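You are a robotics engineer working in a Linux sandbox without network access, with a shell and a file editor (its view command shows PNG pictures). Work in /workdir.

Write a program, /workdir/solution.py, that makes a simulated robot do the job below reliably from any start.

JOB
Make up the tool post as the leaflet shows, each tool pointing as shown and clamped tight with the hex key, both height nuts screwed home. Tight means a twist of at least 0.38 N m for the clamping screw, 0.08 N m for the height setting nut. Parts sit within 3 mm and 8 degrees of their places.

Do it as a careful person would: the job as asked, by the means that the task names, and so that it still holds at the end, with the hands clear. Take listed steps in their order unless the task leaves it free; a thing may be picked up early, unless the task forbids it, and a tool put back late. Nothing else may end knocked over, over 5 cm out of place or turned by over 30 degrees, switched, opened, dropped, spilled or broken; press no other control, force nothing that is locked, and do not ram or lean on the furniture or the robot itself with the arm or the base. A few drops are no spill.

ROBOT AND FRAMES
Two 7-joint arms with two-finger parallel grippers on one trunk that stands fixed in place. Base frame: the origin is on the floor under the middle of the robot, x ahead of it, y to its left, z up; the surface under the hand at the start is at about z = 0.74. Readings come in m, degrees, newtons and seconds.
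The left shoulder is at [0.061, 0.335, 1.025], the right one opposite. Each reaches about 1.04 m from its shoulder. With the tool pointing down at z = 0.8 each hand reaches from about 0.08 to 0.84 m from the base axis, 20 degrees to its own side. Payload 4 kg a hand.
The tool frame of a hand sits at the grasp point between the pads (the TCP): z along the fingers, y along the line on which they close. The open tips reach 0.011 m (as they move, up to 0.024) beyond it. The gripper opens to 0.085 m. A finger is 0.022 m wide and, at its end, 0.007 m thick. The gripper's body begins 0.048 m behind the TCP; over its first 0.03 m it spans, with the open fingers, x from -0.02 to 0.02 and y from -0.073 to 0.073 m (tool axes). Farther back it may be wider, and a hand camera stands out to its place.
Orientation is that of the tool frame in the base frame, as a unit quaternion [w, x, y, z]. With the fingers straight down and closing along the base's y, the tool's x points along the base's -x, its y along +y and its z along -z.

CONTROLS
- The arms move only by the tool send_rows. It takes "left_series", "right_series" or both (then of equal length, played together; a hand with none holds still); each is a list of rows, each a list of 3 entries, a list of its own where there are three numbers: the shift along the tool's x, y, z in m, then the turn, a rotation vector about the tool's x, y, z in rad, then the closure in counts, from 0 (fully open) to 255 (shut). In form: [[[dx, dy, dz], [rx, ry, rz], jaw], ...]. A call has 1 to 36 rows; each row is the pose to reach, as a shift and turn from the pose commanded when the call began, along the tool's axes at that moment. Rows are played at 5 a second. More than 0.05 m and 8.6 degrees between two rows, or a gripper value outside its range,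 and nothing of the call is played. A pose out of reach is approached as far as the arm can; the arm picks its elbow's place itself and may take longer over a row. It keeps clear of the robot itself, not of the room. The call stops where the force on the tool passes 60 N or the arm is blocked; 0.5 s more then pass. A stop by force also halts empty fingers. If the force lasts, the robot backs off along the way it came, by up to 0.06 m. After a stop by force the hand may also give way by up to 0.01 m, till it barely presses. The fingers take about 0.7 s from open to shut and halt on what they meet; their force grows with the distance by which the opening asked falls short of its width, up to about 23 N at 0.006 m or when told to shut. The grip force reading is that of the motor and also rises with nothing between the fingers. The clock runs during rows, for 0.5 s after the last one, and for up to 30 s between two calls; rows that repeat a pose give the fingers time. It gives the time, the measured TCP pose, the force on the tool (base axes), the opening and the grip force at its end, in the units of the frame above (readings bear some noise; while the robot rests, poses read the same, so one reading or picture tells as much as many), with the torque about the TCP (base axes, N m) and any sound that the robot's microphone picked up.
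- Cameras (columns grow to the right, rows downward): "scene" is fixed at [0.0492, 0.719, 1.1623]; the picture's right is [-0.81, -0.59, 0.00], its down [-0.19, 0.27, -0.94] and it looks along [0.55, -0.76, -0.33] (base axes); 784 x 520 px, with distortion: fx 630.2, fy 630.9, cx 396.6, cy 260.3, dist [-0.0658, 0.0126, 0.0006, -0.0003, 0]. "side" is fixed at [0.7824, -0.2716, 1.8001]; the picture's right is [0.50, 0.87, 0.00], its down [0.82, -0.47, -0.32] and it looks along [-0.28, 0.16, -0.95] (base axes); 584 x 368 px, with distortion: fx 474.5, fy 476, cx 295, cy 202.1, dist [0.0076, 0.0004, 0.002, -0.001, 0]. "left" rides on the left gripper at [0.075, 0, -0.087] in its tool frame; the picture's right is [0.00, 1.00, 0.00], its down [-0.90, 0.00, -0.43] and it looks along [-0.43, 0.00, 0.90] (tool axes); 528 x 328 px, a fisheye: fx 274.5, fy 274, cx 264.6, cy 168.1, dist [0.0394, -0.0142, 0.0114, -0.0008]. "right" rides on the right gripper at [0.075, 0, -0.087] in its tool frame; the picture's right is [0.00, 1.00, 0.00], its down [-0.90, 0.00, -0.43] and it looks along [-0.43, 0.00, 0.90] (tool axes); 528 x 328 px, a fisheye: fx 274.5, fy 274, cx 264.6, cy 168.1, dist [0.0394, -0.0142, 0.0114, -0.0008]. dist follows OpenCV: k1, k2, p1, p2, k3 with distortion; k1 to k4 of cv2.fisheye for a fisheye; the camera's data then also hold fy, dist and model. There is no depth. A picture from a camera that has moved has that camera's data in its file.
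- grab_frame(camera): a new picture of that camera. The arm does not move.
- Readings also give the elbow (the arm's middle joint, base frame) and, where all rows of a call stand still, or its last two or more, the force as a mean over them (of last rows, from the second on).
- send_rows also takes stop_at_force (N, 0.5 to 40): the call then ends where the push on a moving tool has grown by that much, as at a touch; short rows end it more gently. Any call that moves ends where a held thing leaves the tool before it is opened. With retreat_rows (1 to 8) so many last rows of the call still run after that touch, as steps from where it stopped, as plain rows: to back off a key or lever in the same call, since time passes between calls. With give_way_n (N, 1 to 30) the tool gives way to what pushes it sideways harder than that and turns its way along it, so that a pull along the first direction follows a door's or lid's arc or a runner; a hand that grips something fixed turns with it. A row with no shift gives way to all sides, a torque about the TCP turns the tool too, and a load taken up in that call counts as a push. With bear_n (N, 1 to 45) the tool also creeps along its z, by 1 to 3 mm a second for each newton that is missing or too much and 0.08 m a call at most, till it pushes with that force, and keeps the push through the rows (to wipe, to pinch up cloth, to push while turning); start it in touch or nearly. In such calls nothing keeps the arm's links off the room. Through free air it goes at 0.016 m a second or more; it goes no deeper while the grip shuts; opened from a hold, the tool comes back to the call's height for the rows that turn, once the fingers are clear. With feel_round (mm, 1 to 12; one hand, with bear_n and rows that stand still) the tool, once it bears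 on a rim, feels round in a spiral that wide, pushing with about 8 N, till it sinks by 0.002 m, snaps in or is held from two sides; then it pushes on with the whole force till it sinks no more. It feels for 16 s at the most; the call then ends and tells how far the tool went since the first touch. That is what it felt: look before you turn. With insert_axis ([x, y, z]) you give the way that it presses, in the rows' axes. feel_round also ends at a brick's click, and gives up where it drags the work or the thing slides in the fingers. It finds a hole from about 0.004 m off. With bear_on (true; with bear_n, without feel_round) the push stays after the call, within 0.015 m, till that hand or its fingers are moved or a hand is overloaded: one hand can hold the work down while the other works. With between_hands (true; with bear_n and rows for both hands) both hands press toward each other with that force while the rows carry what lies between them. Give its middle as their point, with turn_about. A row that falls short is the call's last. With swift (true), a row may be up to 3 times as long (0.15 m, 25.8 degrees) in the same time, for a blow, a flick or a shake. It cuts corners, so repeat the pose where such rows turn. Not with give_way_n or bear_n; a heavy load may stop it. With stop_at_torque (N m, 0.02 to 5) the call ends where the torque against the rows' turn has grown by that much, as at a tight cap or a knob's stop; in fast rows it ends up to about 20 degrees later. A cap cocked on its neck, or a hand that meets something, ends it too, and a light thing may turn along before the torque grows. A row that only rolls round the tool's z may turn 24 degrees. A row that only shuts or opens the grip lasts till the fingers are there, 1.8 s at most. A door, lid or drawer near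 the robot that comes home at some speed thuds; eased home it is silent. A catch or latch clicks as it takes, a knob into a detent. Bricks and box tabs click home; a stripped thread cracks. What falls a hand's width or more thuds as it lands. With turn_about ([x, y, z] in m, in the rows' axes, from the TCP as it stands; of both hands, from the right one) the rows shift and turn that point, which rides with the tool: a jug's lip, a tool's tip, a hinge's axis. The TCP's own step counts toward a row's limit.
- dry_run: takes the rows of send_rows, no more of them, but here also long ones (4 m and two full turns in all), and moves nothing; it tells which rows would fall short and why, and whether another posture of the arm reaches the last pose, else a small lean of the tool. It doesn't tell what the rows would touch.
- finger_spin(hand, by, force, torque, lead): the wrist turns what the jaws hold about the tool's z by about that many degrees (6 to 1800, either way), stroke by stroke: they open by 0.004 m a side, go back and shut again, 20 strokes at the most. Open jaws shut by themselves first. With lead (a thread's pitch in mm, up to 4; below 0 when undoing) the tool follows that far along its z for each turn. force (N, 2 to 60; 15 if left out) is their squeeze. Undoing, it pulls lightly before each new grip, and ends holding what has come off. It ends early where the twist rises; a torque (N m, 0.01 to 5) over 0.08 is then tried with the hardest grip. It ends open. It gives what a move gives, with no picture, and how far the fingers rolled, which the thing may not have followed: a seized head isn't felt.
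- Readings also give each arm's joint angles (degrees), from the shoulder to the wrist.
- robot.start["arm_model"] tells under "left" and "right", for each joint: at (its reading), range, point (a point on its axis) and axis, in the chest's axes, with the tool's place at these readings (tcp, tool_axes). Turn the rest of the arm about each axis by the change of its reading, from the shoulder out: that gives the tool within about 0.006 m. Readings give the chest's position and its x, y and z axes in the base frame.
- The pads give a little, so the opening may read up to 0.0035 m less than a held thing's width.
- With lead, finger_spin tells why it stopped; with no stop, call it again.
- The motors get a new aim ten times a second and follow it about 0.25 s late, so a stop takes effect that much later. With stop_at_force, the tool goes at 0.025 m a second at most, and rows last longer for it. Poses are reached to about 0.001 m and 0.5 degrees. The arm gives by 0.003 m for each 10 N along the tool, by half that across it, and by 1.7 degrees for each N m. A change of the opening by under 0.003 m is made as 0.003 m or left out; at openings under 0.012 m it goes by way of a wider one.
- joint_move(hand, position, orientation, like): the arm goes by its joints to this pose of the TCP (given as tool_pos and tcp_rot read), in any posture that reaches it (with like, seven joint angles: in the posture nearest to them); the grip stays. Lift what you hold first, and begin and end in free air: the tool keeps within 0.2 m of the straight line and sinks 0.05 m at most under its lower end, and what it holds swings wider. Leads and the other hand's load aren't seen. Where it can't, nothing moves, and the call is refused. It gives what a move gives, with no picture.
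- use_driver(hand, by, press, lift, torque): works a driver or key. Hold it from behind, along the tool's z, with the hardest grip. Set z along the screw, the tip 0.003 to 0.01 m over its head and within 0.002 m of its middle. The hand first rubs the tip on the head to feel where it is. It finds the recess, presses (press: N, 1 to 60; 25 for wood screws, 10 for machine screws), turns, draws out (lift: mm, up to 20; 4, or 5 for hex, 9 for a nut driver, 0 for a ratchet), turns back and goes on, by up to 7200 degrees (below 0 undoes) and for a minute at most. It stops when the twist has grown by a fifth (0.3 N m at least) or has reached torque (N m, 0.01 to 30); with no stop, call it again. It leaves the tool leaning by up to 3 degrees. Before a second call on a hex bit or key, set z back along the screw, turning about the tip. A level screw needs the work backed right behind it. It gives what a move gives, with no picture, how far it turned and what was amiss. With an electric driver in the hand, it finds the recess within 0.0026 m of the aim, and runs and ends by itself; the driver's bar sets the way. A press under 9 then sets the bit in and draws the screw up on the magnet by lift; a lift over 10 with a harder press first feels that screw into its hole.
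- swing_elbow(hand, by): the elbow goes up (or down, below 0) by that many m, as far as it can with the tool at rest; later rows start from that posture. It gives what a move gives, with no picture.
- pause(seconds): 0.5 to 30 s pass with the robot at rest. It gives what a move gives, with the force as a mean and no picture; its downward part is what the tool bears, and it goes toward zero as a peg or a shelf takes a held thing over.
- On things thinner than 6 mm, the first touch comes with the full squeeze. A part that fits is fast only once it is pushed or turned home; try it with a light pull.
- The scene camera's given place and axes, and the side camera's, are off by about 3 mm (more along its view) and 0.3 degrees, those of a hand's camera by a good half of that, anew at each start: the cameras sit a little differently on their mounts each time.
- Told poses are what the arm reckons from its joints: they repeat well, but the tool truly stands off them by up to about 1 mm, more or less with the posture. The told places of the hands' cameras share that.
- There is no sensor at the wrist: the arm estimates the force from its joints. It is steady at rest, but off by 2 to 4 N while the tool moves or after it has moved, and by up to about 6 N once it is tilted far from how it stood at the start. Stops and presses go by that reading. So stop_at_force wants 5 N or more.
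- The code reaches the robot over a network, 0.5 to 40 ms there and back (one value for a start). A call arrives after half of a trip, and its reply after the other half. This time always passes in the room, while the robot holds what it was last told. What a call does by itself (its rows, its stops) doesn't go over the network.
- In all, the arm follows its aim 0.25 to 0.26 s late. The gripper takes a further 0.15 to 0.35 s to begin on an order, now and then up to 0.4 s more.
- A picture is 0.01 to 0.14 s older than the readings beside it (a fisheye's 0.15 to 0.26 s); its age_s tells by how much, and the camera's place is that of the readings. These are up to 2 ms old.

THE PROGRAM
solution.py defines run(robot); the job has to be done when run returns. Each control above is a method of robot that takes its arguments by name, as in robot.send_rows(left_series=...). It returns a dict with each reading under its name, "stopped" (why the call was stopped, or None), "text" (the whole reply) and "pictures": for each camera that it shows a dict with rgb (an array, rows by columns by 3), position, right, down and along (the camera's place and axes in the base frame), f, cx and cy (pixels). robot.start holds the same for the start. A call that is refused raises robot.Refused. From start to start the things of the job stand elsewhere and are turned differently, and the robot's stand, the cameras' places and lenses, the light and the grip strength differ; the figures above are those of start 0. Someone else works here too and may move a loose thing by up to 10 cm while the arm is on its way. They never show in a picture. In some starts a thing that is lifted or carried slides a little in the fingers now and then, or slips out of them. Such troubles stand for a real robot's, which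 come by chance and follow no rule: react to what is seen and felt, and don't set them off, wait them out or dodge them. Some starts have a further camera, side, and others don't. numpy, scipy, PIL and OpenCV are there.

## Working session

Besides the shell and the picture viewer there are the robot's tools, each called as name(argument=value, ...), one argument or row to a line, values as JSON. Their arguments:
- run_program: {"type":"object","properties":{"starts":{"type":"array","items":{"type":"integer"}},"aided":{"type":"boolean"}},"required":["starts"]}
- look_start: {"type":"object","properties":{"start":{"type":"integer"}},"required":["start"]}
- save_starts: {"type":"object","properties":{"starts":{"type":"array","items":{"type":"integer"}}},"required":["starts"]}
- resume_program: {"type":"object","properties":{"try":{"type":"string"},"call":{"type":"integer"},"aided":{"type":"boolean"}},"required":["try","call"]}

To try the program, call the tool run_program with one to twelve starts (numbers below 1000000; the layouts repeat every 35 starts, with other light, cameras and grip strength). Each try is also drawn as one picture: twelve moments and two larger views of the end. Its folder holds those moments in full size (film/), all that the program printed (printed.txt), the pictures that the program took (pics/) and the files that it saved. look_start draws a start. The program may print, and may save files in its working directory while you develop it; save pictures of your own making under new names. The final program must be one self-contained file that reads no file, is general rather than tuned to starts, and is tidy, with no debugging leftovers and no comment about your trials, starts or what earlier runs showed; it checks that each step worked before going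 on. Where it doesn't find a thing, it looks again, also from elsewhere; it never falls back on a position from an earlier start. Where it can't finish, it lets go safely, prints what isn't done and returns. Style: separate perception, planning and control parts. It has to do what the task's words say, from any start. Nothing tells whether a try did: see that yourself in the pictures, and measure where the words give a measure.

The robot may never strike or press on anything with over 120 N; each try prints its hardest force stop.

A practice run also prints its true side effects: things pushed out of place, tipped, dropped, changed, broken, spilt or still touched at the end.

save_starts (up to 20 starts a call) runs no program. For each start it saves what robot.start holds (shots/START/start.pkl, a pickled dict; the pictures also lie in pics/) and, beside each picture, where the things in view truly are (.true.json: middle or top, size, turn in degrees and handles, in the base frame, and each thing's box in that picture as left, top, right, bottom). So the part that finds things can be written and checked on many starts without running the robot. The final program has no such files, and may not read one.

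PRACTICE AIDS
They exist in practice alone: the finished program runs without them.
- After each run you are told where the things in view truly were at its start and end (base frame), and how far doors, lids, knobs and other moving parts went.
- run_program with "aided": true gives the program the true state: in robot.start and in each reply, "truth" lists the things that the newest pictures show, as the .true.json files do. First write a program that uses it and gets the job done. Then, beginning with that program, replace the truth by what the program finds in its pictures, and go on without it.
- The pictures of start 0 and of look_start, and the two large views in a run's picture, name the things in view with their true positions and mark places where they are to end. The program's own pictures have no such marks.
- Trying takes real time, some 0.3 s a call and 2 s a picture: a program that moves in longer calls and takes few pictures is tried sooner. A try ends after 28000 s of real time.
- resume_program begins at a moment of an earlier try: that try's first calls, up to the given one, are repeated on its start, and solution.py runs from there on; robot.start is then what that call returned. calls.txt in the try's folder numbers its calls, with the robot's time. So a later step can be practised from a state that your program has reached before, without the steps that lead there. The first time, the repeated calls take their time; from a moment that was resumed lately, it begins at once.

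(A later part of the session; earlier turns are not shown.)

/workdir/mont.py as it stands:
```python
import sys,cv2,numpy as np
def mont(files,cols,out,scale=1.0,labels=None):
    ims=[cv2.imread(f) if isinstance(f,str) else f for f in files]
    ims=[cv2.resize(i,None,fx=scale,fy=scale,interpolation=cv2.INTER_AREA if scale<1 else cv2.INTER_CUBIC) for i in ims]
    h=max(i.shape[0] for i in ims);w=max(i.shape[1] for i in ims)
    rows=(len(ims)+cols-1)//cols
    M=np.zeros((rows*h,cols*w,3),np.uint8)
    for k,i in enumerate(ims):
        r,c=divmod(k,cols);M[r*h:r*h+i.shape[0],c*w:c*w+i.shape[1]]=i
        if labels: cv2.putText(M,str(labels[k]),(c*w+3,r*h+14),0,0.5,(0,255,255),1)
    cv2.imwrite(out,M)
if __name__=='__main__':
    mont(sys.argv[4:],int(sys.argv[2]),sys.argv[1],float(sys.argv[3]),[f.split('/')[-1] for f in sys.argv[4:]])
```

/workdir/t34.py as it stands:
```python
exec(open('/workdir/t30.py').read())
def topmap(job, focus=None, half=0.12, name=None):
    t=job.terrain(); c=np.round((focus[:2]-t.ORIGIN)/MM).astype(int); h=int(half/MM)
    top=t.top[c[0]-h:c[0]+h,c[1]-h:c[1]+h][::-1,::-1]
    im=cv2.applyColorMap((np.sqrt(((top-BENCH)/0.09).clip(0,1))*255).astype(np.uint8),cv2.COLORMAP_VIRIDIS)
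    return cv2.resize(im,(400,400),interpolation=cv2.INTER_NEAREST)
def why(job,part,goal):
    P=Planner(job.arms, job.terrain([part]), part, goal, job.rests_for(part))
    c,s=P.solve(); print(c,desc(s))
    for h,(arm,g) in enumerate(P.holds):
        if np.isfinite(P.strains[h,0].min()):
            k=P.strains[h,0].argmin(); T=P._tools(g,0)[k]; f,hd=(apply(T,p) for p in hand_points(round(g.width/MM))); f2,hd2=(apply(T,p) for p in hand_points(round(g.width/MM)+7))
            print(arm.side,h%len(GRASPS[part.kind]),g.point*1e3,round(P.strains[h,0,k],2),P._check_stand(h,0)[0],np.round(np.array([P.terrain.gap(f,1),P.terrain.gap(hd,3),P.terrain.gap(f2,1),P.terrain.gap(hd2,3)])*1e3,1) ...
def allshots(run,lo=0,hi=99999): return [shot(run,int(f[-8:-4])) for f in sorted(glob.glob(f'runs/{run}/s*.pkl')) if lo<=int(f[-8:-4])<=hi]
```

View /workdir/v/a.png

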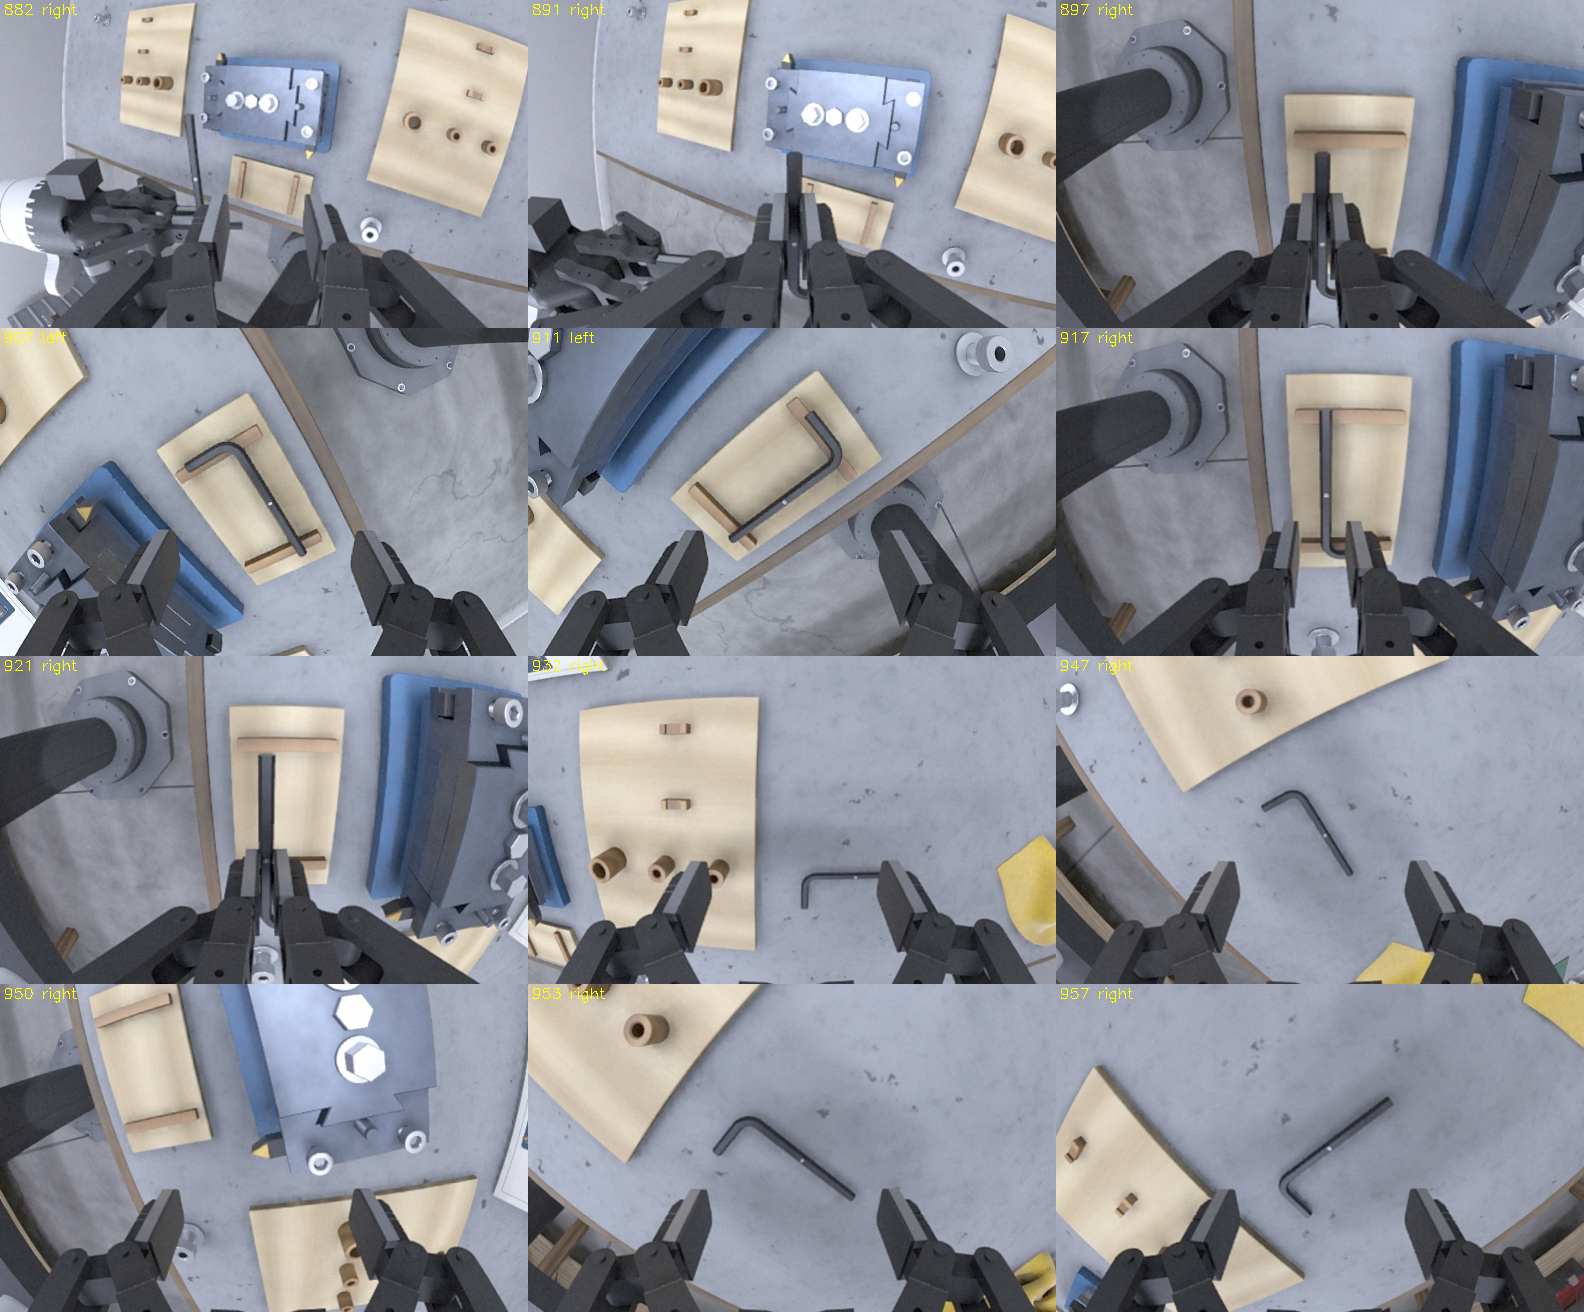

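```bash
cd /workdir; grep -n "^KEYS\|^KEY " -A2 solution.py; grep -n "^def flat_pose" -A62 solution.py; grep -n "^def find_parts" -A45 solution.py; grep -n "^def explain" -A22 solution.py; grep -n "def search_near" -A22 solution.py; grep -n "    def spare" -A22 solution.py; python3 t88.py 062_start157 961 965 975 993 996 1000 1004 1008 2>&1 | tail -8
```

```text
290:KEY = Shape('key', hex_bar((0, 0, 90), (0, 82.3, 90), (1.3, 87, 60), (4.7, 90.4, 30), (9.4, 91.7, 0), (32.7, 91.7, 0)),
291-            step=2, skin_step=2.5, middle=(0, 0, 55))
292-KEY_LINE = np.array([*[(0, 0, z) for z in range(3, 84, 4)], (1.3, 0, 87), (4.7, 0, 90.4),
--
858:KEYS = Kind(KEY, 1, DARK, (6, 15, 21), [Stance(roll=roll, floors=(0, BOARD_TOP, 16)) for roll in (90, -90)]
859-            + leaning((0, 80), (0, 100), (0, -80), (0, -100), floors=(0, 8)))
860-KINDS = (HOLDERS, TOOLS, KEYS, NUTS, SPINDLES, PLUNGERS, SCREWS)
898:def flat_pose(part, others, bench):
899-    """The pose near its own in which a part lies flat on the bench, on a board or in a socket; None if it leans."""
900-    up = part.T[2, :3]
901-    ups = [twin[:3, :3] @ stance.rotation[2]
902-           for stance in part.kind.stances if not stance.leaning for twin in part.kind.twins]
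903-    if part.kind is TOOLS:
904-        ups += [Y, -Y]
905-    if part.kind.tints is SILVER:
906-        ups = [math.hypot(*u[:2]) * level(heading(up)) + u[2] * Z for u in ups]
907-    nearest = min(ups, key=lambda u: angle(u, up))
908-    T = turned(part.T, spin(swing(part.T[:3, :3] @ nearest, Z)), part.middle)
909-    floors = [SOCKET_FLOOR] if socketed(T, others) else [0, BOARD_TOP, 16]
910-    drops = bench + MM * np.array(floors) - apply(T, part.shape.corners)[:, 2].min()
911-    drop = drops[np.argmin(abs(drops))]
912-    slant, rise = (25, 0.006) if alone(part, others) else (7, 0.003)
913-    return shifted(T, drop * Z) if angle(nearest, up) < slant and abs(drop) < rise else None
914-
915-
916-def alone(part, others):
917-    """Whether a small part has nothing near it to lean on."""
918-    points = apply(part.T, part.shape.skin)
919-    return part.kind in SMALL and not any(
920-        apply(body.T, solid.corners)[:, 2].max() > points[:, 2].min() + 0.004
921-        and solid.depth(apply(inverse(body.T), points)).min() < 0.003
922-        for body in others if overlap(part, body) > -0.004 for solid in body.shape.solids)
923-
924-
925-def refine(part, views, others, bench):
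926-    """Fit a part to close views, lying flat unless it looks clearly better otherwise."""
927-    free = Part(part.kind, part.T)
928-    refit(free, views, 2, 4, others, (6, 4, 2.5, 1.5))
929-    flats = [Part(part.kind, T) for T in (flat_pose(fit, others, bench) for fit in (part, free)) if T is not None]
930-    for flat in flats:
931-        refit(flat, views, (2, 2, 0.1), (0.1, 0.1, 4), others, (5, 3, 1.5))
932-    doubt = 0.08 if borne(free, others, bench, 0.0015) and not alone(free, others) else 0.4
933-    best = max([free, *flats], key=lambda p: p.match - doubt * (p is free))
934-    sunk = max(0.0, bench - apply(best.T, part.shape.corners)[:, 2].min())
935-    part.T = shifted(best.T, sunk * Z)
936-    part.match = best.match if sunk < 0.003 else agreement(part, views, others)[0]
937-
938-
939-def locate(part, views, others, bench):
940-    """Refine a part's pose, also from starts round about it, lest the fit cling to a shadow or to a wrong slant."""
941-    starts = [shifted(part.T, 0.006 * level(azimuth)) for azimuth in range(0, 360, 60)]
942-    refine(part, views, others, bench)
943-    if part.kind in SMALL and part.match < 0.6:
944-        starts += [T for T, _, _ in comb(part.kind, views, part.middle, 0.012, others, bench, 4)]
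945-    for _ in range(3):
946-        if part.match < (0.55 if part.kind.tints is SILVER else 0.65):
947-            starts += [turned(part.T, rot(axis, turn), part.middle) for axis in part.T[:3, :3].T for turn in (-20, 20)]
948-            starts += [shifted(part.T, 0.008 * s * unit(part.middle - view.eye)) for view in views[:2] for s in BOTH]
949-            starts += [part.T @ pose(rotation=rot(Z, turn)) for turn in (-70, -45, 45, 70) if part.kind is KEYS]
950-        rivals, starts = [Part(part.kind, T) for T in starts], []
951-        for rival in rivals:
952-            refine(rival, views, others, bench)
953-        best = max([part, *rivals],
954-                   key=lambda fit: fit.match + 0.03 * (fit is part) + 0.2 * borne(fit, others, bench, 0.004))
955-        if best is part:
956-            break
957-        part.T = best.T
958-        refine(part, views, others, bench)
959-
960-
1169:def find_parts(wanted, views, known, bench, low, high, areas=(), tops=()):
1170-    """Find so many parts of each kind, the large ones first; they may lie on slabs or on the shapes of `tops`."""
1171-    for view in views:
1172-        view.discount([])
1173-    found = [part for board in known for part in in_sockets(board, views, known)
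1174-             if wanted.get(part.kind) and between(part.middle, low, high)]
1175-    for group, radius in (((HOLDERS, TOOLS, KEYS), 0.06), ((PLUNGERS,), 0.016), ((NUTS, SPINDLES, SCREWS), 0.02)):
1176-        counts = {kind: wanted.get(kind, 0) - sum(p.kind is kind for p in found) for kind in group}
1177-        counts = {kind: count for kind, count in counts.items() if count > 0}
1178-        if counts:
1179-            for view in views:
1180-                view.discount([*known, *found], areas, tops)
1181-            storeys = 30 if HOLDERS in counts and high[1] - low[1] < 0.5 else 20    # a dropped holder may stand on end
1182-            found += find_group(counts, radius, Relief(views, bench, low, high, storeys), views, [*known, *found], tops)
1183-    if wanted.get(KEYS) and not any(part.kind is KEYS and part.match > 0.72 for part in found):
1184-        rest = [part for part in found if part.kind is not KEYS]
1185-        key = find_key(views, [*known, *rest], bench, low, high, areas)
1186-        found = [*rest, key] if key else [part for part in found if part in rest or part.match > 0.55]
1187-    for view in views:
1188-        view.discount([])
1189-    return found
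1190-
1191-
1192-def find_group(counts, radius, relief, views, known, tops):
1193-    """Find parts of kinds that look alike, in patches of that radius, from the busiest on."""
1194-    kinds, parts = list(counts), []
1195-    cells = relief.cells({h for kind in kinds for h in kind.heights}, kinds[0].tints, BUSY, round(radius / 0.003))
1196-    cells = cells[outside(cells, [body for body in known if body.shape not in SLABS and not tops])]
1197-    for _ in range(2 * sum(counts.values()) + 8):
1198-        if not len(cells) or all(sum(p.kind is k and p.match > 0.5 for p in parts) >= counts[k] for k in kinds):
1199-            break
1200-        weights = relief.busy_at(cells)
1201-        crowd = cKDTree(cells).query_ball_point(cells, radius / 3)
1202-        distance = np.linalg.norm(cells - cells[np.argmax([weights[near].sum() for near in crowd])], axis=1)
1203-        part = explain(kinds, relief, views, cells[distance < radius], [*known, *parts])
1204-        lacking = [kind for kind in kinds if kind in SMALL and sum(p.kind is kind for p in parts) < counts[kind]]
1205-        if not part and weights[distance < radius].max() > 1.5 * BUSY:
1206-            part = find_small(lacking, views, cells[distance < radius].mean(0), [*known, *parts], relief.bench)
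1207-        keep = distance > radius / 2
1208-        if part:
1209-            parts.append(part)
1210-            keep = (distance > radius / 10) & outside(cells, [part], radius / 3)
1211-        cells = cells[keep]
1212-    parts.sort(key=lambda part: -part.worth)
1213-    return [part for kind in kinds for part in [p for p in parts if p.kind is kind][:counts[kind]]]
1214-
1123:def explain(kinds, relief, views, cells, others):
1124-    """The part that best explains what is seen above a patch of cells, or None."""
1125-    best = None
1126-    for slanted in (False, True):
1127-        for kind in kinds:
1128-            for stance in (s for s in kind.stances if s.leaning == slanted):
1129-                most = 1 if stance.period < 100 else 4 if kind.tints is SILVER and not slanted else 2
1130-                for T, _ in search(relief, kind.shape, stance, cells, most,
1131-                                   possible=lambda T: borne(Body(kind.shape, T), others, relief.bench, 0.0035)):
1132-                    part = Part(kind, T)
1133-                    shown = best_views(views, part, 5, others)
1134-                    refit(part, shown, stance.shift_mm, stance.turn_degrees, others)
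1135-                    part.worth = part.evidence * part.match * (0.8 if slanted else 1)
1136-                    if (part.match > 0.42 and (best is None or part.worth > best.worth)
1137-                            and borne(part, others, relief.bench, 0.003) and kind.tinted(tint_of(part, shown, others))):
1138-                        best = part
1139-        if best and best.match > (0.55 if best.kind.tints is SILVER else 0.7):
1140-            break
1141-    if best and best.kind is TOOLS:
1142-        settle_tool(best, best_views(views, best, 6, others), others)
1143-    return best
1144-
1145-
2389:    def search_near(self, point, radius):
2390-        arm = self.arm_near(point)
2391-        spots = [(point + radius / 2 * level(a))[:2] for a in (45, 135, 225, 315)]
2392-        views = self.overhead_views(arm, spots, 0.16 + radius / 2)
2393-        views += self.close_views(arm, np.r_[point[:2], BENCH], 2, 0.16 + radius / 2)
2394-        self.look_over(views, point - radius, point + radius)
2395-
2396-    def search_block(self):
2397-        """Look for lacking parts on top of the block, from other places each time."""
2398-        self.searches += 1
2399-        world, middle = self.world, self.world.block.T[:3, 3]
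2400-        spots = [(middle + 0.075 * level(137 * self.searches + 72 * k) - 0.015 * X)[:2] for k in range(5)]
2401-        found = world.find_parts_on_block(world.lacking(), self.overhead_views(self.arm_near(middle), spots, 0.27))
2402-        world.parts += found
2403-
2404-    def search_all(self):
2405-        """Look over the whole bench again, each time from other places."""
2406-        self.searches += 1
2407-        middle = self.world.home[:3, 3] + 0.04 * level(137 * self.searches)
2408-        self.look_over([view for arm in self.arms for view in self.sweep(arm, middle, 0.23)], *self.world.bounds())
2409-
2410-    def look_for(self, part, everywhere):
2411-        """Look for a missing part about its last place. A fitted one that is nowhere else is to be checked again."""
2575:    def spare(self, kind, point):
2576-        """The part of a kind that is in a hand, or else the loose one nearest to a point."""
2577-        for search in (lambda: None, self.search_all, self.search_block):
2578-            search()
2579-            parts = [part for part in self.world.parts if part.kind is kind and not part.seat]
2580-            if parts:
2581-                return min(parts, key=lambda part: np.linalg.norm(part.middle - point) + (part in self.loose()))
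2582-        raise Trouble(f'no {kind.name} is to be seen')
2583-
2584-    def bring(self, part, goal):
2585-        """Get a part into a grasp that can take it to its goal; gives that last step.
2586-
2587-        A part with no such way is taken as best can be and laid in the open, or else pushed there.
2588-        """
2589-        for _ in range(10):
2590-            holder = next((arm for arm in self.arms if arm.held is part), None)
2591-            if holder and holder.grasp not in GRASPS[part.kind]:
2592-                self.set_down(holder)
2593-            steps = Planner(self.arms, self.terrain([part]), part, goal, self.rests_for(part)).solve()
2594-            step = steps[0] if steps else None
2595-            if holder and not step:
2596-                self.set_down(holder)
2597-            elif step and step.action == 'place':
961 runs/062_start157/pics/1027_right.json [ 0.67 -0.36  0.8 ]
965 runs/062_start157/pics/1031_right.json [ 0.67 -0.36  0.81]
975 runs/062_start157/pics/1041_right.json [ 0.63 -0.32  0.86]
993 runs/062_start157/pics/1059_right.json [ 0.62 -0.04  0.85]
996 runs/062_start157/pics/1062_right.json [ 0.57 -0.37  0.81]
1000 runs/062_start157/pics/1066_right.json [ 0.58 -0.37  0.81]
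1004 runs/062_start157/pics/1070_right.json [ 0.59 -0.37  0.8 ]
1008 runs/062_start157/pics/1074_right.json [ 0.59 -0.37  0.81]
```

View /workdir/v/a.png

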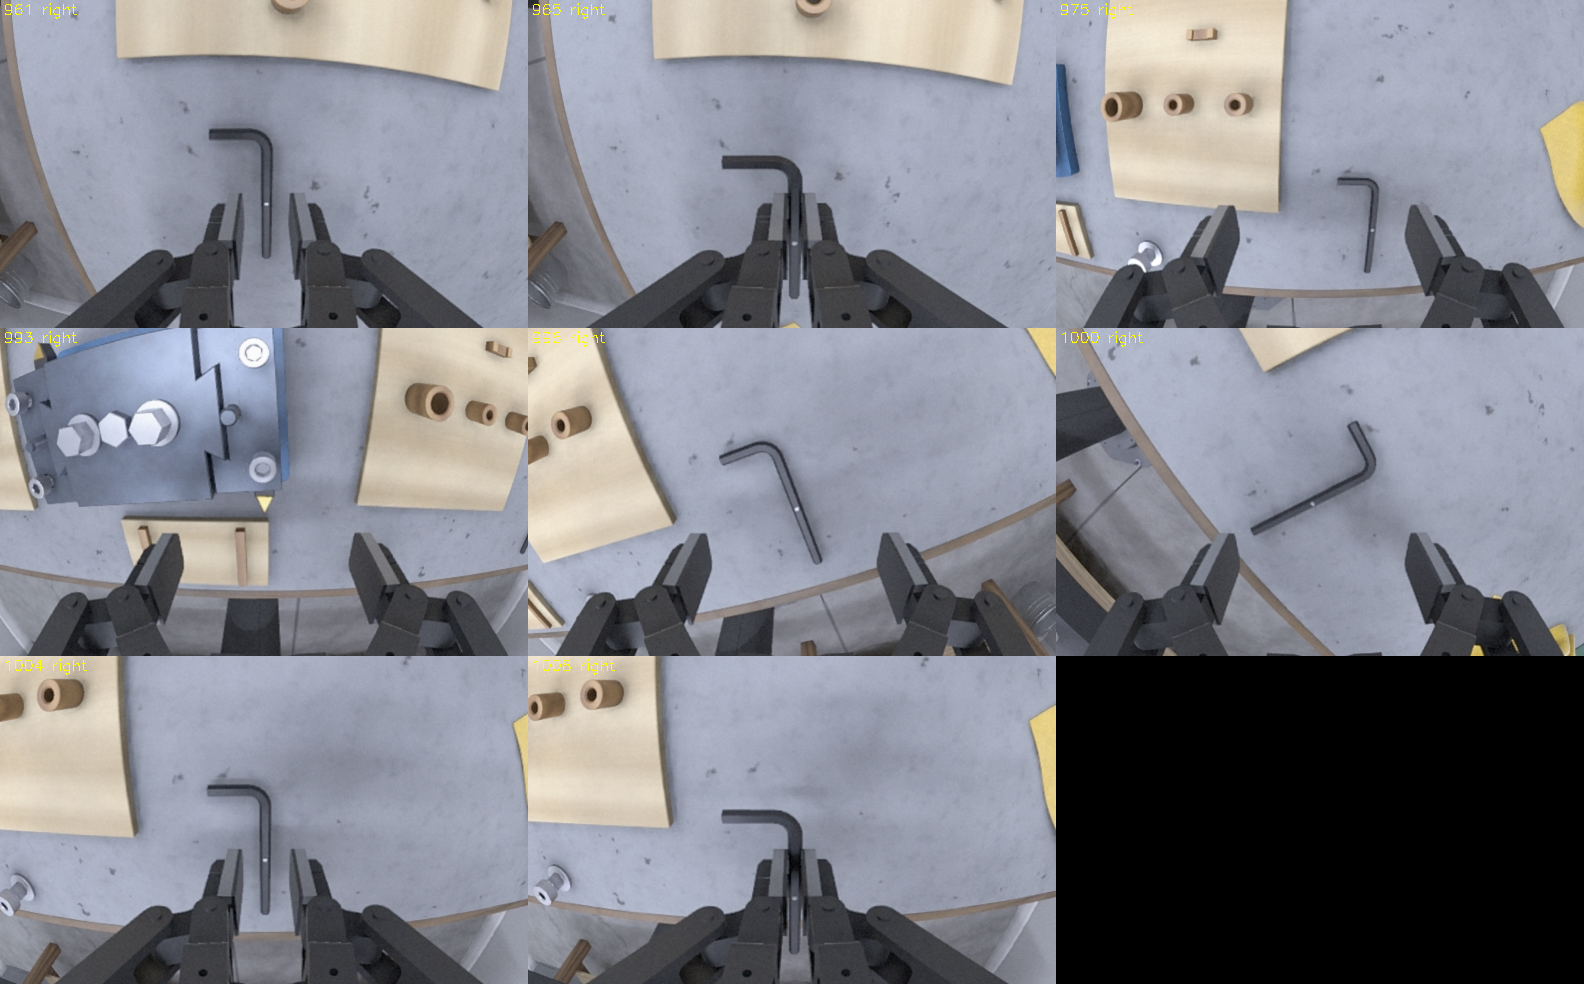

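```bash
cd /workdir; grep -n "    def bring" -A42 solution.py; grep -n "    def set_down" -A22 solution.py; grep -n "    def draw_in" -A30 solution.py;  grep -n "    def sight" -A14 solution.py; grep -n "def track_block" -A25 solution.py; grep -n "^class Planner" -A150 solution.py | grep -n -E "def _check_place|def _check|def solve|def _" ; head -30 dev.py
```

```text
2584:    def bring(self, part, goal):
2585-        """Get a part into a grasp that can take it to its goal; gives that last step.
2586-
2587-        A part with no such way is taken as best can be and laid in the open, or else pushed there.
2588-        """
2589-        for _ in range(10):
2590-            holder = next((arm for arm in self.arms if arm.held is part), None)
2591-            if holder and holder.grasp not in GRASPS[part.kind]:
2592-                self.set_down(holder)
2593-            steps = Planner(self.arms, self.terrain([part]), part, goal, self.rests_for(part)).solve()
2594-            step = steps[0] if steps else None
2595-            if holder and not step:
2596-                self.set_down(holder)
2597-            elif step and step.action == 'place':
2598-                return step
2599-            elif step and step.action == 'pass':
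2600-                self.hand_over(step.arm, step.grasp, step.T)
2601-            elif step and step.action == 'put':
2602-                self.put_down(step.arm, step.T)
2603-            elif not part.views:
2604-                self.inspect(step.arm if step else self.arm_near(part.middle), part)
2605-            else:
2606-                self.take_up(part, step)
2607-        raise Trouble(f'the {part.kind.name} did not get into the right grasp')
2608-
2609-    def take_up(self, part, step):
2610-        """Pick a part up as planned; after two failures in a makeshift grasp, and after one more push it elsewhere.
2611-
2612-        A makeshift grasp also serves for a small part that leans at a slant which the pictures leave in doubt.
2613-        """
2614-        failures, terrain = sum(part.failures.values()), self.terrain([part])
2615-        if failures >= 2 or not step:
2616-            step = plan_makeshift(self.arms, part, terrain) if failures < 3 else None
2617-        elif part.kind in SMALL and part.match < 0.6 and flat_pose(part, self.world.bodies([part]), BENCH) is None:
2618-            step = plan_makeshift(self.arms, part, terrain) or step
2619-        if not step:
2620-            self.push_free(part)
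2621-        part.T = step.T
2622-        self.pick(step.arm, part, step.grasp)
2623-
2624-    def push_free(self, part):
2625-        """Push a part that the fingers cannot get at into the open; it then has to be looked for again."""
2626-        part.failures.clear()
2527:    def set_down(self, arm):
2528-        """Lower what is held on a free spot by touch alone and let go; it then has to be looked for."""
2529-        part = arm.held
2530-        T = plan_set_down(arm, self.terrain(), self.free_spots(part))
2531-        if T is None:
2532-            raise Trouble(f'there is no room to put the {part.kind.name} down')
2533-        self.go(arm, shifted(T, 0.028 * Z))
2534-        arm.push(shifted(arm.T, -0.045 * Z), 6)
2535-        arm.release(0.014)
2536-        arm.play([shifted(arm.T, z * MM * Z) for z in (4, 10, 20, 40)])
2537-        part.failures.clear()
2538-        raise Missing(part)
2539-
2540-    def hand_over(self, taker, grasp, T):
2541-        giver = self.other(taker)
2542-        part = giver.held
2543-        self.go(giver, giver.carrying(T))
2544-        goal = part.T @ grasp.T
2545-        aside = unit(np.cross(np.cross(goal[:3, 2], giver.T[:3, 2]), goal[:3, 2]))
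2546-        taker.travel(shifted(goal @ pose(-0.07 * Z), 0.05 * aside), self.terrain(), grasp.width + 0.03)
2547-        views = [taker.look()]
2548-        taker.glide(goal @ pose(-0.055 * Z), step=0.02, rest=2)
2549-        self.gauge(giver, *views, taker.look())
3295:    def draw_in(self):
3296-        world = self.world
3297-        for _ in range(4):
3298-            if not self.shortfall():
3299-                return
3300-            pull = max(self.shortfall() + 0.008, 0.012)
3301-            zone = [Body(BLOCK, world.block.T @ pose(-d * X)) for d in np.arange(pull + 0.015, -0.03, -0.02)]
3302-            push = self.rest_shift(zone[0])
3303-            if push:
3304-                zone += [Body(REST, shifted(world.rest.T, d * X)) for d in (-push - 0.01, 0.03)]
3305-            for part in self.loose():
3306-                if part.kind is not KEYS and not outside(apply(part.T, part.shape.skin), zone, 0.01).all():
3307-                    self.lay_aside(part, zone)
3308-            if push:
3309-                self.rest_home = world.rest.T if self.rest_home is None else self.rest_home
3310-                self.shove_rest(-push)
3311-            self.shove_block(-pull)
3312-        raise Trouble('the block did not come within reach')
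3313-
3314-    def rest_shift(self, block):
3315-        """How far the key's rest has to give way to the block."""
3316-        rest = self.world.rest
3317-        if rest is None:
3318-            return 0.0
3319-        corners = apply(inverse(block.T) @ rest.T, REST.skin)
3320-        reach = corners[abs(corners[:, 1]) < 0.09, 0].max(initial=-1) + 0.06
3321-        room = apply(rest.T, REST.corners)[:, 0].min() - self.world.front + 0.015
3322-        return min(reach + 0.005, room) if reach > 0.008 else 0.0
3323-
3324-    def push_back(self):
3325-        world = self.world
2456:    def sight(self, view):
2457-        """Take the block's place afresh from a picture by the hand that is to work on it."""
2458-        found = self.world.track_block(view)
2459-        if not found:
2460-            self.find_block_again(self.world.block.T[:3, 3])
2461-            raise Trouble('the block was not where it had been')
2462-
2463-    def find_block_again(self, point):
2464-        arm = self.arm_near(point)
2465-        views = self.overhead_views(arm, [(point + [x, y, 0])[:2] for x in (-0.09, 0) for y in (-0.06, 0.06)], 0.3)
2466-        point = spot_block(views, BENCH)
2467-        if point is None or not self.world.find_block(views, point):
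2468-            raise Trouble('the block is not to be seen')
2469-
2470-
1419:    def track_block(self, view):
1420-        """Follow small moves of the block; tells whether the picture shows it."""
1421-        block = Body(BLOCK, self.block.T)
1422-        refit(block, [view], (2, 2, 0.01), (0.01, 0.01, 1), self.parts, (6, 4, 2.5, 1.5), slack=0.2)
1423-        if block.match > 0.45:
1424-            self.move_block(block.T)
1425-        return block.match > 0.45
1426-
1427-    @property
1428-    def rest(self):
1429-        return next((body for body in self.fixtures if body.shape is REST), None)
1430-
1431-    def note_key_home(self, key):
1432-        """Take the key's pose as its place, unless it has left its rest since it was first seen."""
1433-        if self.key_home is None or self.rest is None or np.linalg.norm(key.middle - self.rest.middle) < 0.028:
1434-            self.key_home = key.T
1435-
1436-    def bodies(self, but=()):
1437-        return [b for b in (self.block, *self.fixtures, *self.parts) if b and b not in but]
1438-
1439-    def obstacles(self, but=()):
1440-        return self.bodies(but) + ([self.leaflet, Body(LEAFLET_STAND, self.leaflet.T)] if self.leaflet else [])
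1441-
1442-    def blind_areas(self):
1443-        """The leaflet and the floor before the bench, where no part is to be looked for."""
1444-        areas = [np.array([(self.front + 0.003 - x, y, self.bench) for x, y in ((0, -1), (0, 1), (0.4, 1), (0.4, -1))])]
10:1875-    def __init__(self, arms, terrain, part, goal, rests):
22:1887-    def _tools(self, grasp, stand):
26:1891-    def _strains(self, arm, grasp):
42:1907-    def _check_stand(self, hold, stand):
51:1916-    def _may_pass(self, first, second):
55:1920-    def solve(self):
80:1945-    def _check(self, hold, other, extras):
90:1955-    def _step(self, source, target):
import pickle,sys,glob,json,time,inspect
from mont import mont
for f in sorted(glob.glob('/workdir/src/[0-9]*.py')): exec(compile(open(f).read(),f,'exec'))
np.set_printoptions(precision=4,suppress=True,linewidth=160)
def q2R(q): return Rotation.from_quat([q[1], q[2], q[3], q[0]]).as_matrix()
def V(f,mount=np.eye(4)): return View(pickle.load(open(f,'rb'))['pic'],mount)
def rect(v,o,ex,ey,xr,yr,ppm=6,gamma=0.6,grid=10):
    xs=np.arange(xr[0]*ppm,xr[1]*ppm)/ppm; ys=np.arange(yr[1]*ppm,yr[0]*ppm,-1)/ppm
    P=np.array(o)+xs[None,:,None]*1e-3*np.array(ex)+ys[:,None,None]*1e-3*np.array(ey)
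    uv=v.project(P).astype(np.float32)
    im=cv2.remap(v.rgb[:,:,::-1].copy(),uv[...,0],uv[...,1],cv2.INTER_CUBIC)
    im=(255*(im/255.)**gamma).astype(np.uint8); g=im.copy()
    for x in range(-300,300,grid):
        if xr[0]<=x<xr[1]:
            c=int((x-xr[0])*ppm); g[:,c]=(0,0,255) if x==0 else (0,255,0); cv2.putText(im,str(x),(c+1,im.shape[0]-3),0,0.35,(0,0,255),1)
        if yr[0]<x<=yr[1]:
            c=int((yr[1]-x)*ppm); g[c]=(0,0,255) if x==0 else (0,255,0); cv2.putText(im,str(x),(1,c-2),0,0.35,(0,0,255),1)
    return cv2.addWeighted(im,0.75,g,0.25,0)
def overlay(v,bodies,size=400,focus=None,gamma=0.7,pad=1.25,half=None):
    focus=bodies[0] if focus is None else focus
    uv=v.project(apply(focus.T,focus.shape.corners)); c=(uv.min(0)+uv.max(0))/2; h=half or max((uv.max(0)-uv.min(0)).max()/2*pad,20)
    s=size/2/h; M=np.array([[s,0,size/2-s*c[0]],[0,s,size/2-s*c[1]]])
    im=cv2.warpAffine(v.rgb[:,:,::-1].copy(),M,(size,size),flags=cv2.INTER_CUBIC); im=(255*(im/255.)**gamma).astype(np.uint8)
    for b in bodies:
        t=Trace(b,v,2,[o for o in bodies if o is not b]); m=t.match()
        for p,k in zip(t.pixels,m): cv2.circle(im,tuple(np.round((s*(p-c)+size/2)*16).astype(int).tolist()),16,(0,int(255*k),int(255*(1-k))),-1,cv2.LINE_AA,4)
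    return im
def truth(i):
    T={}
    for f in glob.glob(f'/workdir/shots/{i%35}/pics/*.true.json'):
```

save_starts(
  starts=[157],
)

```text
shots/157: start.pkl, pics/000_scene.true.json, pics/000_right.true.json, pics/000_left.true.json, pics/000_side.true.json
```

```bash
cd /workdir; sed -n 1858,1962p solution.py; grep -n "    def shortfall" -A16 solution.py; grep -n "    def push_back" -A22 solution.py; grep -n "^class Arm" -A32 solution.py | head -50; grep -n "^class Crew" -A16 solution.py; grep -n "def restore" -A22 devhooks.py; python3 t88.py 062_start157 60 100 500 650 700 735 767 821 869 2>&1 | tail -9
```

```text
def resting_leads(kind):
    return dict.fromkeys(GRASPS[kind], np.eye(4))


Step = collections.namedtuple('Step', 'action arm grasp T')


class Planner:
    """The cheapest chain of picking, putting down and handing over that takes a part to its goal.

    The graph's nodes are holds (an arm and a grasp) and stands (the part's pose now, its places, and its rests). Its
    edges start with hopeful costs, and are checked for room only once a shortest path runs over them.
    """

    PUT, PASS = 5.0, 6.0

    def __init__(self, arms, terrain, part, goal, rests):
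        self.terrain, self.kind, self.goal, self.failures = terrain, part.kind, goal, part.failures
        self.holds = [(arm, grasp) for arm in arms for grasp in GRASPS[part.kind]]
        self.stands = [part.T, *goal.places, *rests]
        self.first_spot = 1 + len(goal.places)
        self.twins = np.array([labellings(part.kind, T) for T in self.stands])
        self.twins[1:self.first_spot] = np.array(goal.places)[:, None]
        self.strains = np.array([self._strains(arm, grasp) for arm, grasp in self.holds])
        holder = next((arm for arm in arms if arm.held is part), None)
        self.source = self.holds.index((holder, holder.grasp)) if holder else len(self.holds)
        self.checked = {}

    def _tools(self, grasp, stand):
        lead = self.goal.leads.get(grasp, np.eye(4)) if 0 < stand < self.first_spot else np.eye(4)
        return self.twins[stand] @ lead @ grasp.T

    def _strains(self, arm, grasp):
        tools = self.twins @ grasp.T
        tools[1:self.first_spot] = [self._tools(grasp, stand) for stand in range(1, self.first_spot)]
        possible = (tools[..., 2, 2] < -0.1) & (abs(tools[..., 2, 1]) < 0.55)
        possible &= self.twins[..., 2, 2] > (0.85 if grasp.hanging else -2)
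        possible[1:self.first_spot, 1:] = False
        possible[1:self.first_spot] &= grasp in self.goal.leads and self.goal.arm in (None, arm)
        possible[self.first_spot:] &= tools[self.first_spot:, :, 2, 2] < -0.45
        before = tools.copy()
        before[..., :3, 3] += 0.035 * Z
        before[1:self.first_spot, :, :3, 3] += self.goal.via - 0.035 * Z
        strains = np.full(possible.shape, np.inf)
        strains[possible] = (np.maximum(arm.reach.strain(tools[possible]), arm.reach.strain(before[possible]))
                             + 2 * abs(tools[possible][:, 2, 1]))
        return strains

    def _check_stand(self, hold, stand):
        grasp, tools, best = self.holds[hold][1], self._tools(self.holds[hold][1], stand), (np.inf, None)
        for twin in np.argsort(self.strains[hold, stand]):
            if self.strains[hold, stand, twin] < best[0]:
                cost = (self.strains[hold, stand, twin]
                        + self.terrain.crowding(tools[twin], grasp.width, grasp.width + SLACK))
                best = min(best, (cost, self.twins[stand, twin]), key=lambda item: item[0])
        return best

    def _may_pass(self, first, second):
        return (first[0] is not second[0] and np.linalg.norm(first[1].point - second[1].point) > 0.04
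                and first[1].T[:3, 2] @ second[1].T[:3, 2] < 0.6 and self.kind in (TOOLS, KEYS))

    def solve(self):
        """The steps; none if there is no way."""
        n, m = len(self.holds), len(self.stands)
        tolls, extras = np.full((2, n + m, n + m), np.inf)
        tolls[n:, :n] = [0.01 + grasp.cost + 3 * self.failures[grasp] for _, grasp in self.holds]
        tolls[n + 1:n + self.first_spot] = np.inf
        tolls[:n, n + 1:] = np.where(np.arange(1, m) < self.first_spot, 0.01, self.PUT)
        tolls[:n, :n] = [[self.PASS + b[1].cost if self._may_pass(a, b) else np.inf for b in self.holds]
                         for a in self.holds]
        extras[:n, n:], extras[n:, :n], extras[:n, :n] = self.strains.min(2), self.strains.min(2).T, 0
        for hold, stand in np.argwhere(np.isfinite(extras[:n, n:n + self.first_spot])):
            self._check(hold, n + stand, extras)
        for _ in range(1500):
            costs, before = csgraph.dijkstra(csgraph.csgraph_from_dense(tolls + extras, null_value=np.inf),
                                             indices=self.source, return_predecessors=True)
            path = [n + 1 + costs[n + 1:n + self.first_spot].argmin()]
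            if np.isinf(costs[path[0]]):
                break
            while path[0] != self.source:
                path.insert(0, before[path[0]])
            edges = list(zip(path, path[1:]))
            if not sum(self._check(*sorted(edge), extras) for edge in edges):
                return [self._step(*edge) for edge in edges]
        return []

    def _check(self, hold, other, extras):
        """Find the true cost of an edge; tells whether that was still to do."""
        if (hold, other) in self.checked:
            return False
        n = len(self.holds)
        cost, self.checked[hold, other] = (self._check_stand(hold, other - n) if other >= n else
                                           meeting(*self.holds[hold], *self.holds[other], self.terrain))
        extras[hold, other] = extras[other, hold] = cost
        return True

    def _step(self, source, target):
        n = len(self.holds)
        action = 'pick' if source >= n else 'pass' if target < n else 'place' if target < n + self.first_spot else 'put'
        arm, grasp = self.holds[target if target < n else source]
        return Step(action, arm, grasp, self.checked[tuple(sorted((source, target)))])


def plan_makeshift(arms, part, terrain):
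3287:    def shortfall(self):
3288-        """By how much the block stands too far off."""
3289-        for pull in np.arange(0, 0.2, 0.003):
3290-            shift = -pull * self.world.block.T[:3, 0]
3291-            if all(any(self.can_drive(arm, seat, shift) for arm in self.arms) for seat in SCREW_SEATS):
3292-                return pull
3293-        raise Trouble('the block is out of reach')
3294-
3295-    def draw_in(self):
3296-        world = self.world
3297-        for _ in range(4):
3298-            if not self.shortfall():
3299-                return
3300-            pull = max(self.shortfall() + 0.008, 0.012)
3301-            zone = [Body(BLOCK, world.block.T @ pose(-d * X)) for d in np.arange(pull + 0.015, -0.03, -0.02)]
3302-            push = self.rest_shift(zone[0])
3303-            if push:
3324:    def push_back(self):
3325-        world = self.world
3326-        for _ in range(3):
3327-            distance = (inverse(world.block.T) @ world.home)[0, 3]
3328-            if distance < 0.02:
3329-                break
3330-            self.shove_block(distance)
3331-        if self.rest_home is not None and np.linalg.norm((self.rest_home - world.rest.T)[:3, 3]) > 0.02:
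3332-            self.shove_rest(np.linalg.norm((self.rest_home - world.rest.T)[:3, 3]))
3333-
3334-
3335-class Job(Mover):
3336-    """The leaflet's steps in their order, each tried again when it goes wrong."""
3337-
3338-    def steps(self):
3339-        fit = {PLUNGERS: self.fit_plunger, SPINDLES: self.fit_spindle, HOLDERS: self.fit_holder, TOOLS: self.fit_tool,
3340-               SCREWS: self.fit_screw, NUTS: self.fit_nut}
3341-        fitting = [(f'fit {seat.name}', functools.partial(fit[seat.kind], seat)) for seat in SEATS]
3342-        return [('find the things', self.survey), ('draw the block within reach', self.draw_in), *fitting[:-2],
3343-                *[(f'tighten {seat.name}', functools.partial(self.tighten, seat)) for seat in SCREW_SEATS],
3344-                ('put the key back', self.return_key), *fitting[-2:],
3345-                *[(f'check {seat.name}', functools.partial(self.fit_spindle, seat)) for seat in SPINDLE_SEATS],
3346-                ('put the block back', self.push_back)]
2089:class Arm:
2090-    """One arm with its gripper and camera. Every move starts from the measured pose."""
2091-
2092-    def __init__(self, robot, side, readings):
2093-        self.robot, self.side, self.readings = robot, side, readings
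2094-        self.sign = 1 if side == 'left' else -1
2095-        self.reach = Reach(robot.start['arm_model'][side], np.array(robot.start['chest position']))
2096-        self.stand = pose([0.42, self.sign * 0.52, 1.05], rot(Z, self.sign * 130) @ DOWN)    # out of the other's way
2097-        self.mount = np.eye(4)
2098-        self.jaw = jaw_for(self.width)
2099-        self.held = None          # the part in the fingers
2100-        self.grasp = None         # the way it is held
2101-        self.grip = None          # its pose in the tool frame
2102-        self.first_grip = None    # that pose as the fingers shut, or after the last slide
2103-        self.idle = self.force    # the force that the arm seemed to feel at its last halt in free air
2104-
2105-    def reading(self, name):
2106-        return self.readings[f'{self.side}_{name}']
2107-
2108-    @property
2109-    def T(self):
2110-        w, x, y, z = self.reading('tcp_rot')
2111-        return pose(self.reading('tool_pos'), Rotation.from_quat([x, y, z, w]).as_matrix())
2112-
2113-    @property
2114-    def width(self):
2115-        return self.reading('width')
2116-
2117-    @property
2118-    def force(self):
2119-        return np.array(self.reading('force'))
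2120-
2121-    @property
68:def restore(robot, path):
69-    readings = {}
70-    class U(pickle.Unpickler):
71-        def persistent_load(self, k): return {'robot': robot, 'view': None, 'readings': readings}[k] if k in ('robot', 'view', 'readings') else CLASSES[k[6:]] if k.startswith('class ') else GLOBALS[k]
72-    job, CALLS[0], step, old = U(open('/workdir/runs/' + path + '.state', 'rb')).load()
73-    readings.update(old)
74-    if robot: readings.update(robot.start)
75-    for p in job.world.parts: p.views = []
76-    job.step = step; job.misses = getattr(job, 'misses', collections.Counter())
77-    for a in job.arms: a.idle = getattr(a, 'idle', np.zeros(3))
78-    for a in job.arms: a.stand = pose([0.42, a.sign * 0.52, 1.05], rot(Z, a.sign * 130) @ DOWN)
79-    if not hasattr(job.world, 'key_home'): job.world.key_home = getattr(job, 'key_home', None); job.key_used = job.world.key_home is not None
80-    return job
81-def resume(robot, path, last=None):
82-    job = restore(robot, path)
83-    names = [n for n, _ in job.steps()]
84-    if last:
85-        steps = job.steps()[:names.index(last) + 1]; job.steps = lambda: steps
86-    job.first = names.index(job.step); job.carry_out()
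87-    if not last: verdict(job)
88-def show(view, bodies, name, half=None, size=400):
89-    uv = view.project(apply(bodies[0].T, bodies[0].shape.corners)); c = (uv.min(0) + uv.max(0)) / 2; h = half or max((uv.max(0) - uv.min(0)).max() / 2 * 1.5, 30)
90-    s = size / 2 / h; M = np.array([[s, 0, size / 2 - s * c[0]], [0, s, size / 2 - s * c[1]]])
60 runs/062_start157/pics/073_right.json [ 0.78 -0.3   0.91]
107 runs/062_start157/pics/129_left.json [0.57 0.01 0.86]
499 runs/062_start157/pics/551_left.json [0.65 0.43 0.79]
641 runs/062_start157/pics/701_right.json [ 0.65 -0.04  0.87]
702 runs/062_start157/pics/764_left.json [0.58 0.01 0.95]
753 runs/062_start157/pics/816_left.json [0.61 0.07 0.91]
767 runs/062_start157/pics/830_left.json [0.64 0.09 0.88]
821 runs/062_start157/pics/885_left.json [0.7  0.1  0.88]
869 runs/062_start157/pics/934_left.json [0.66 0.08 0.91]
```

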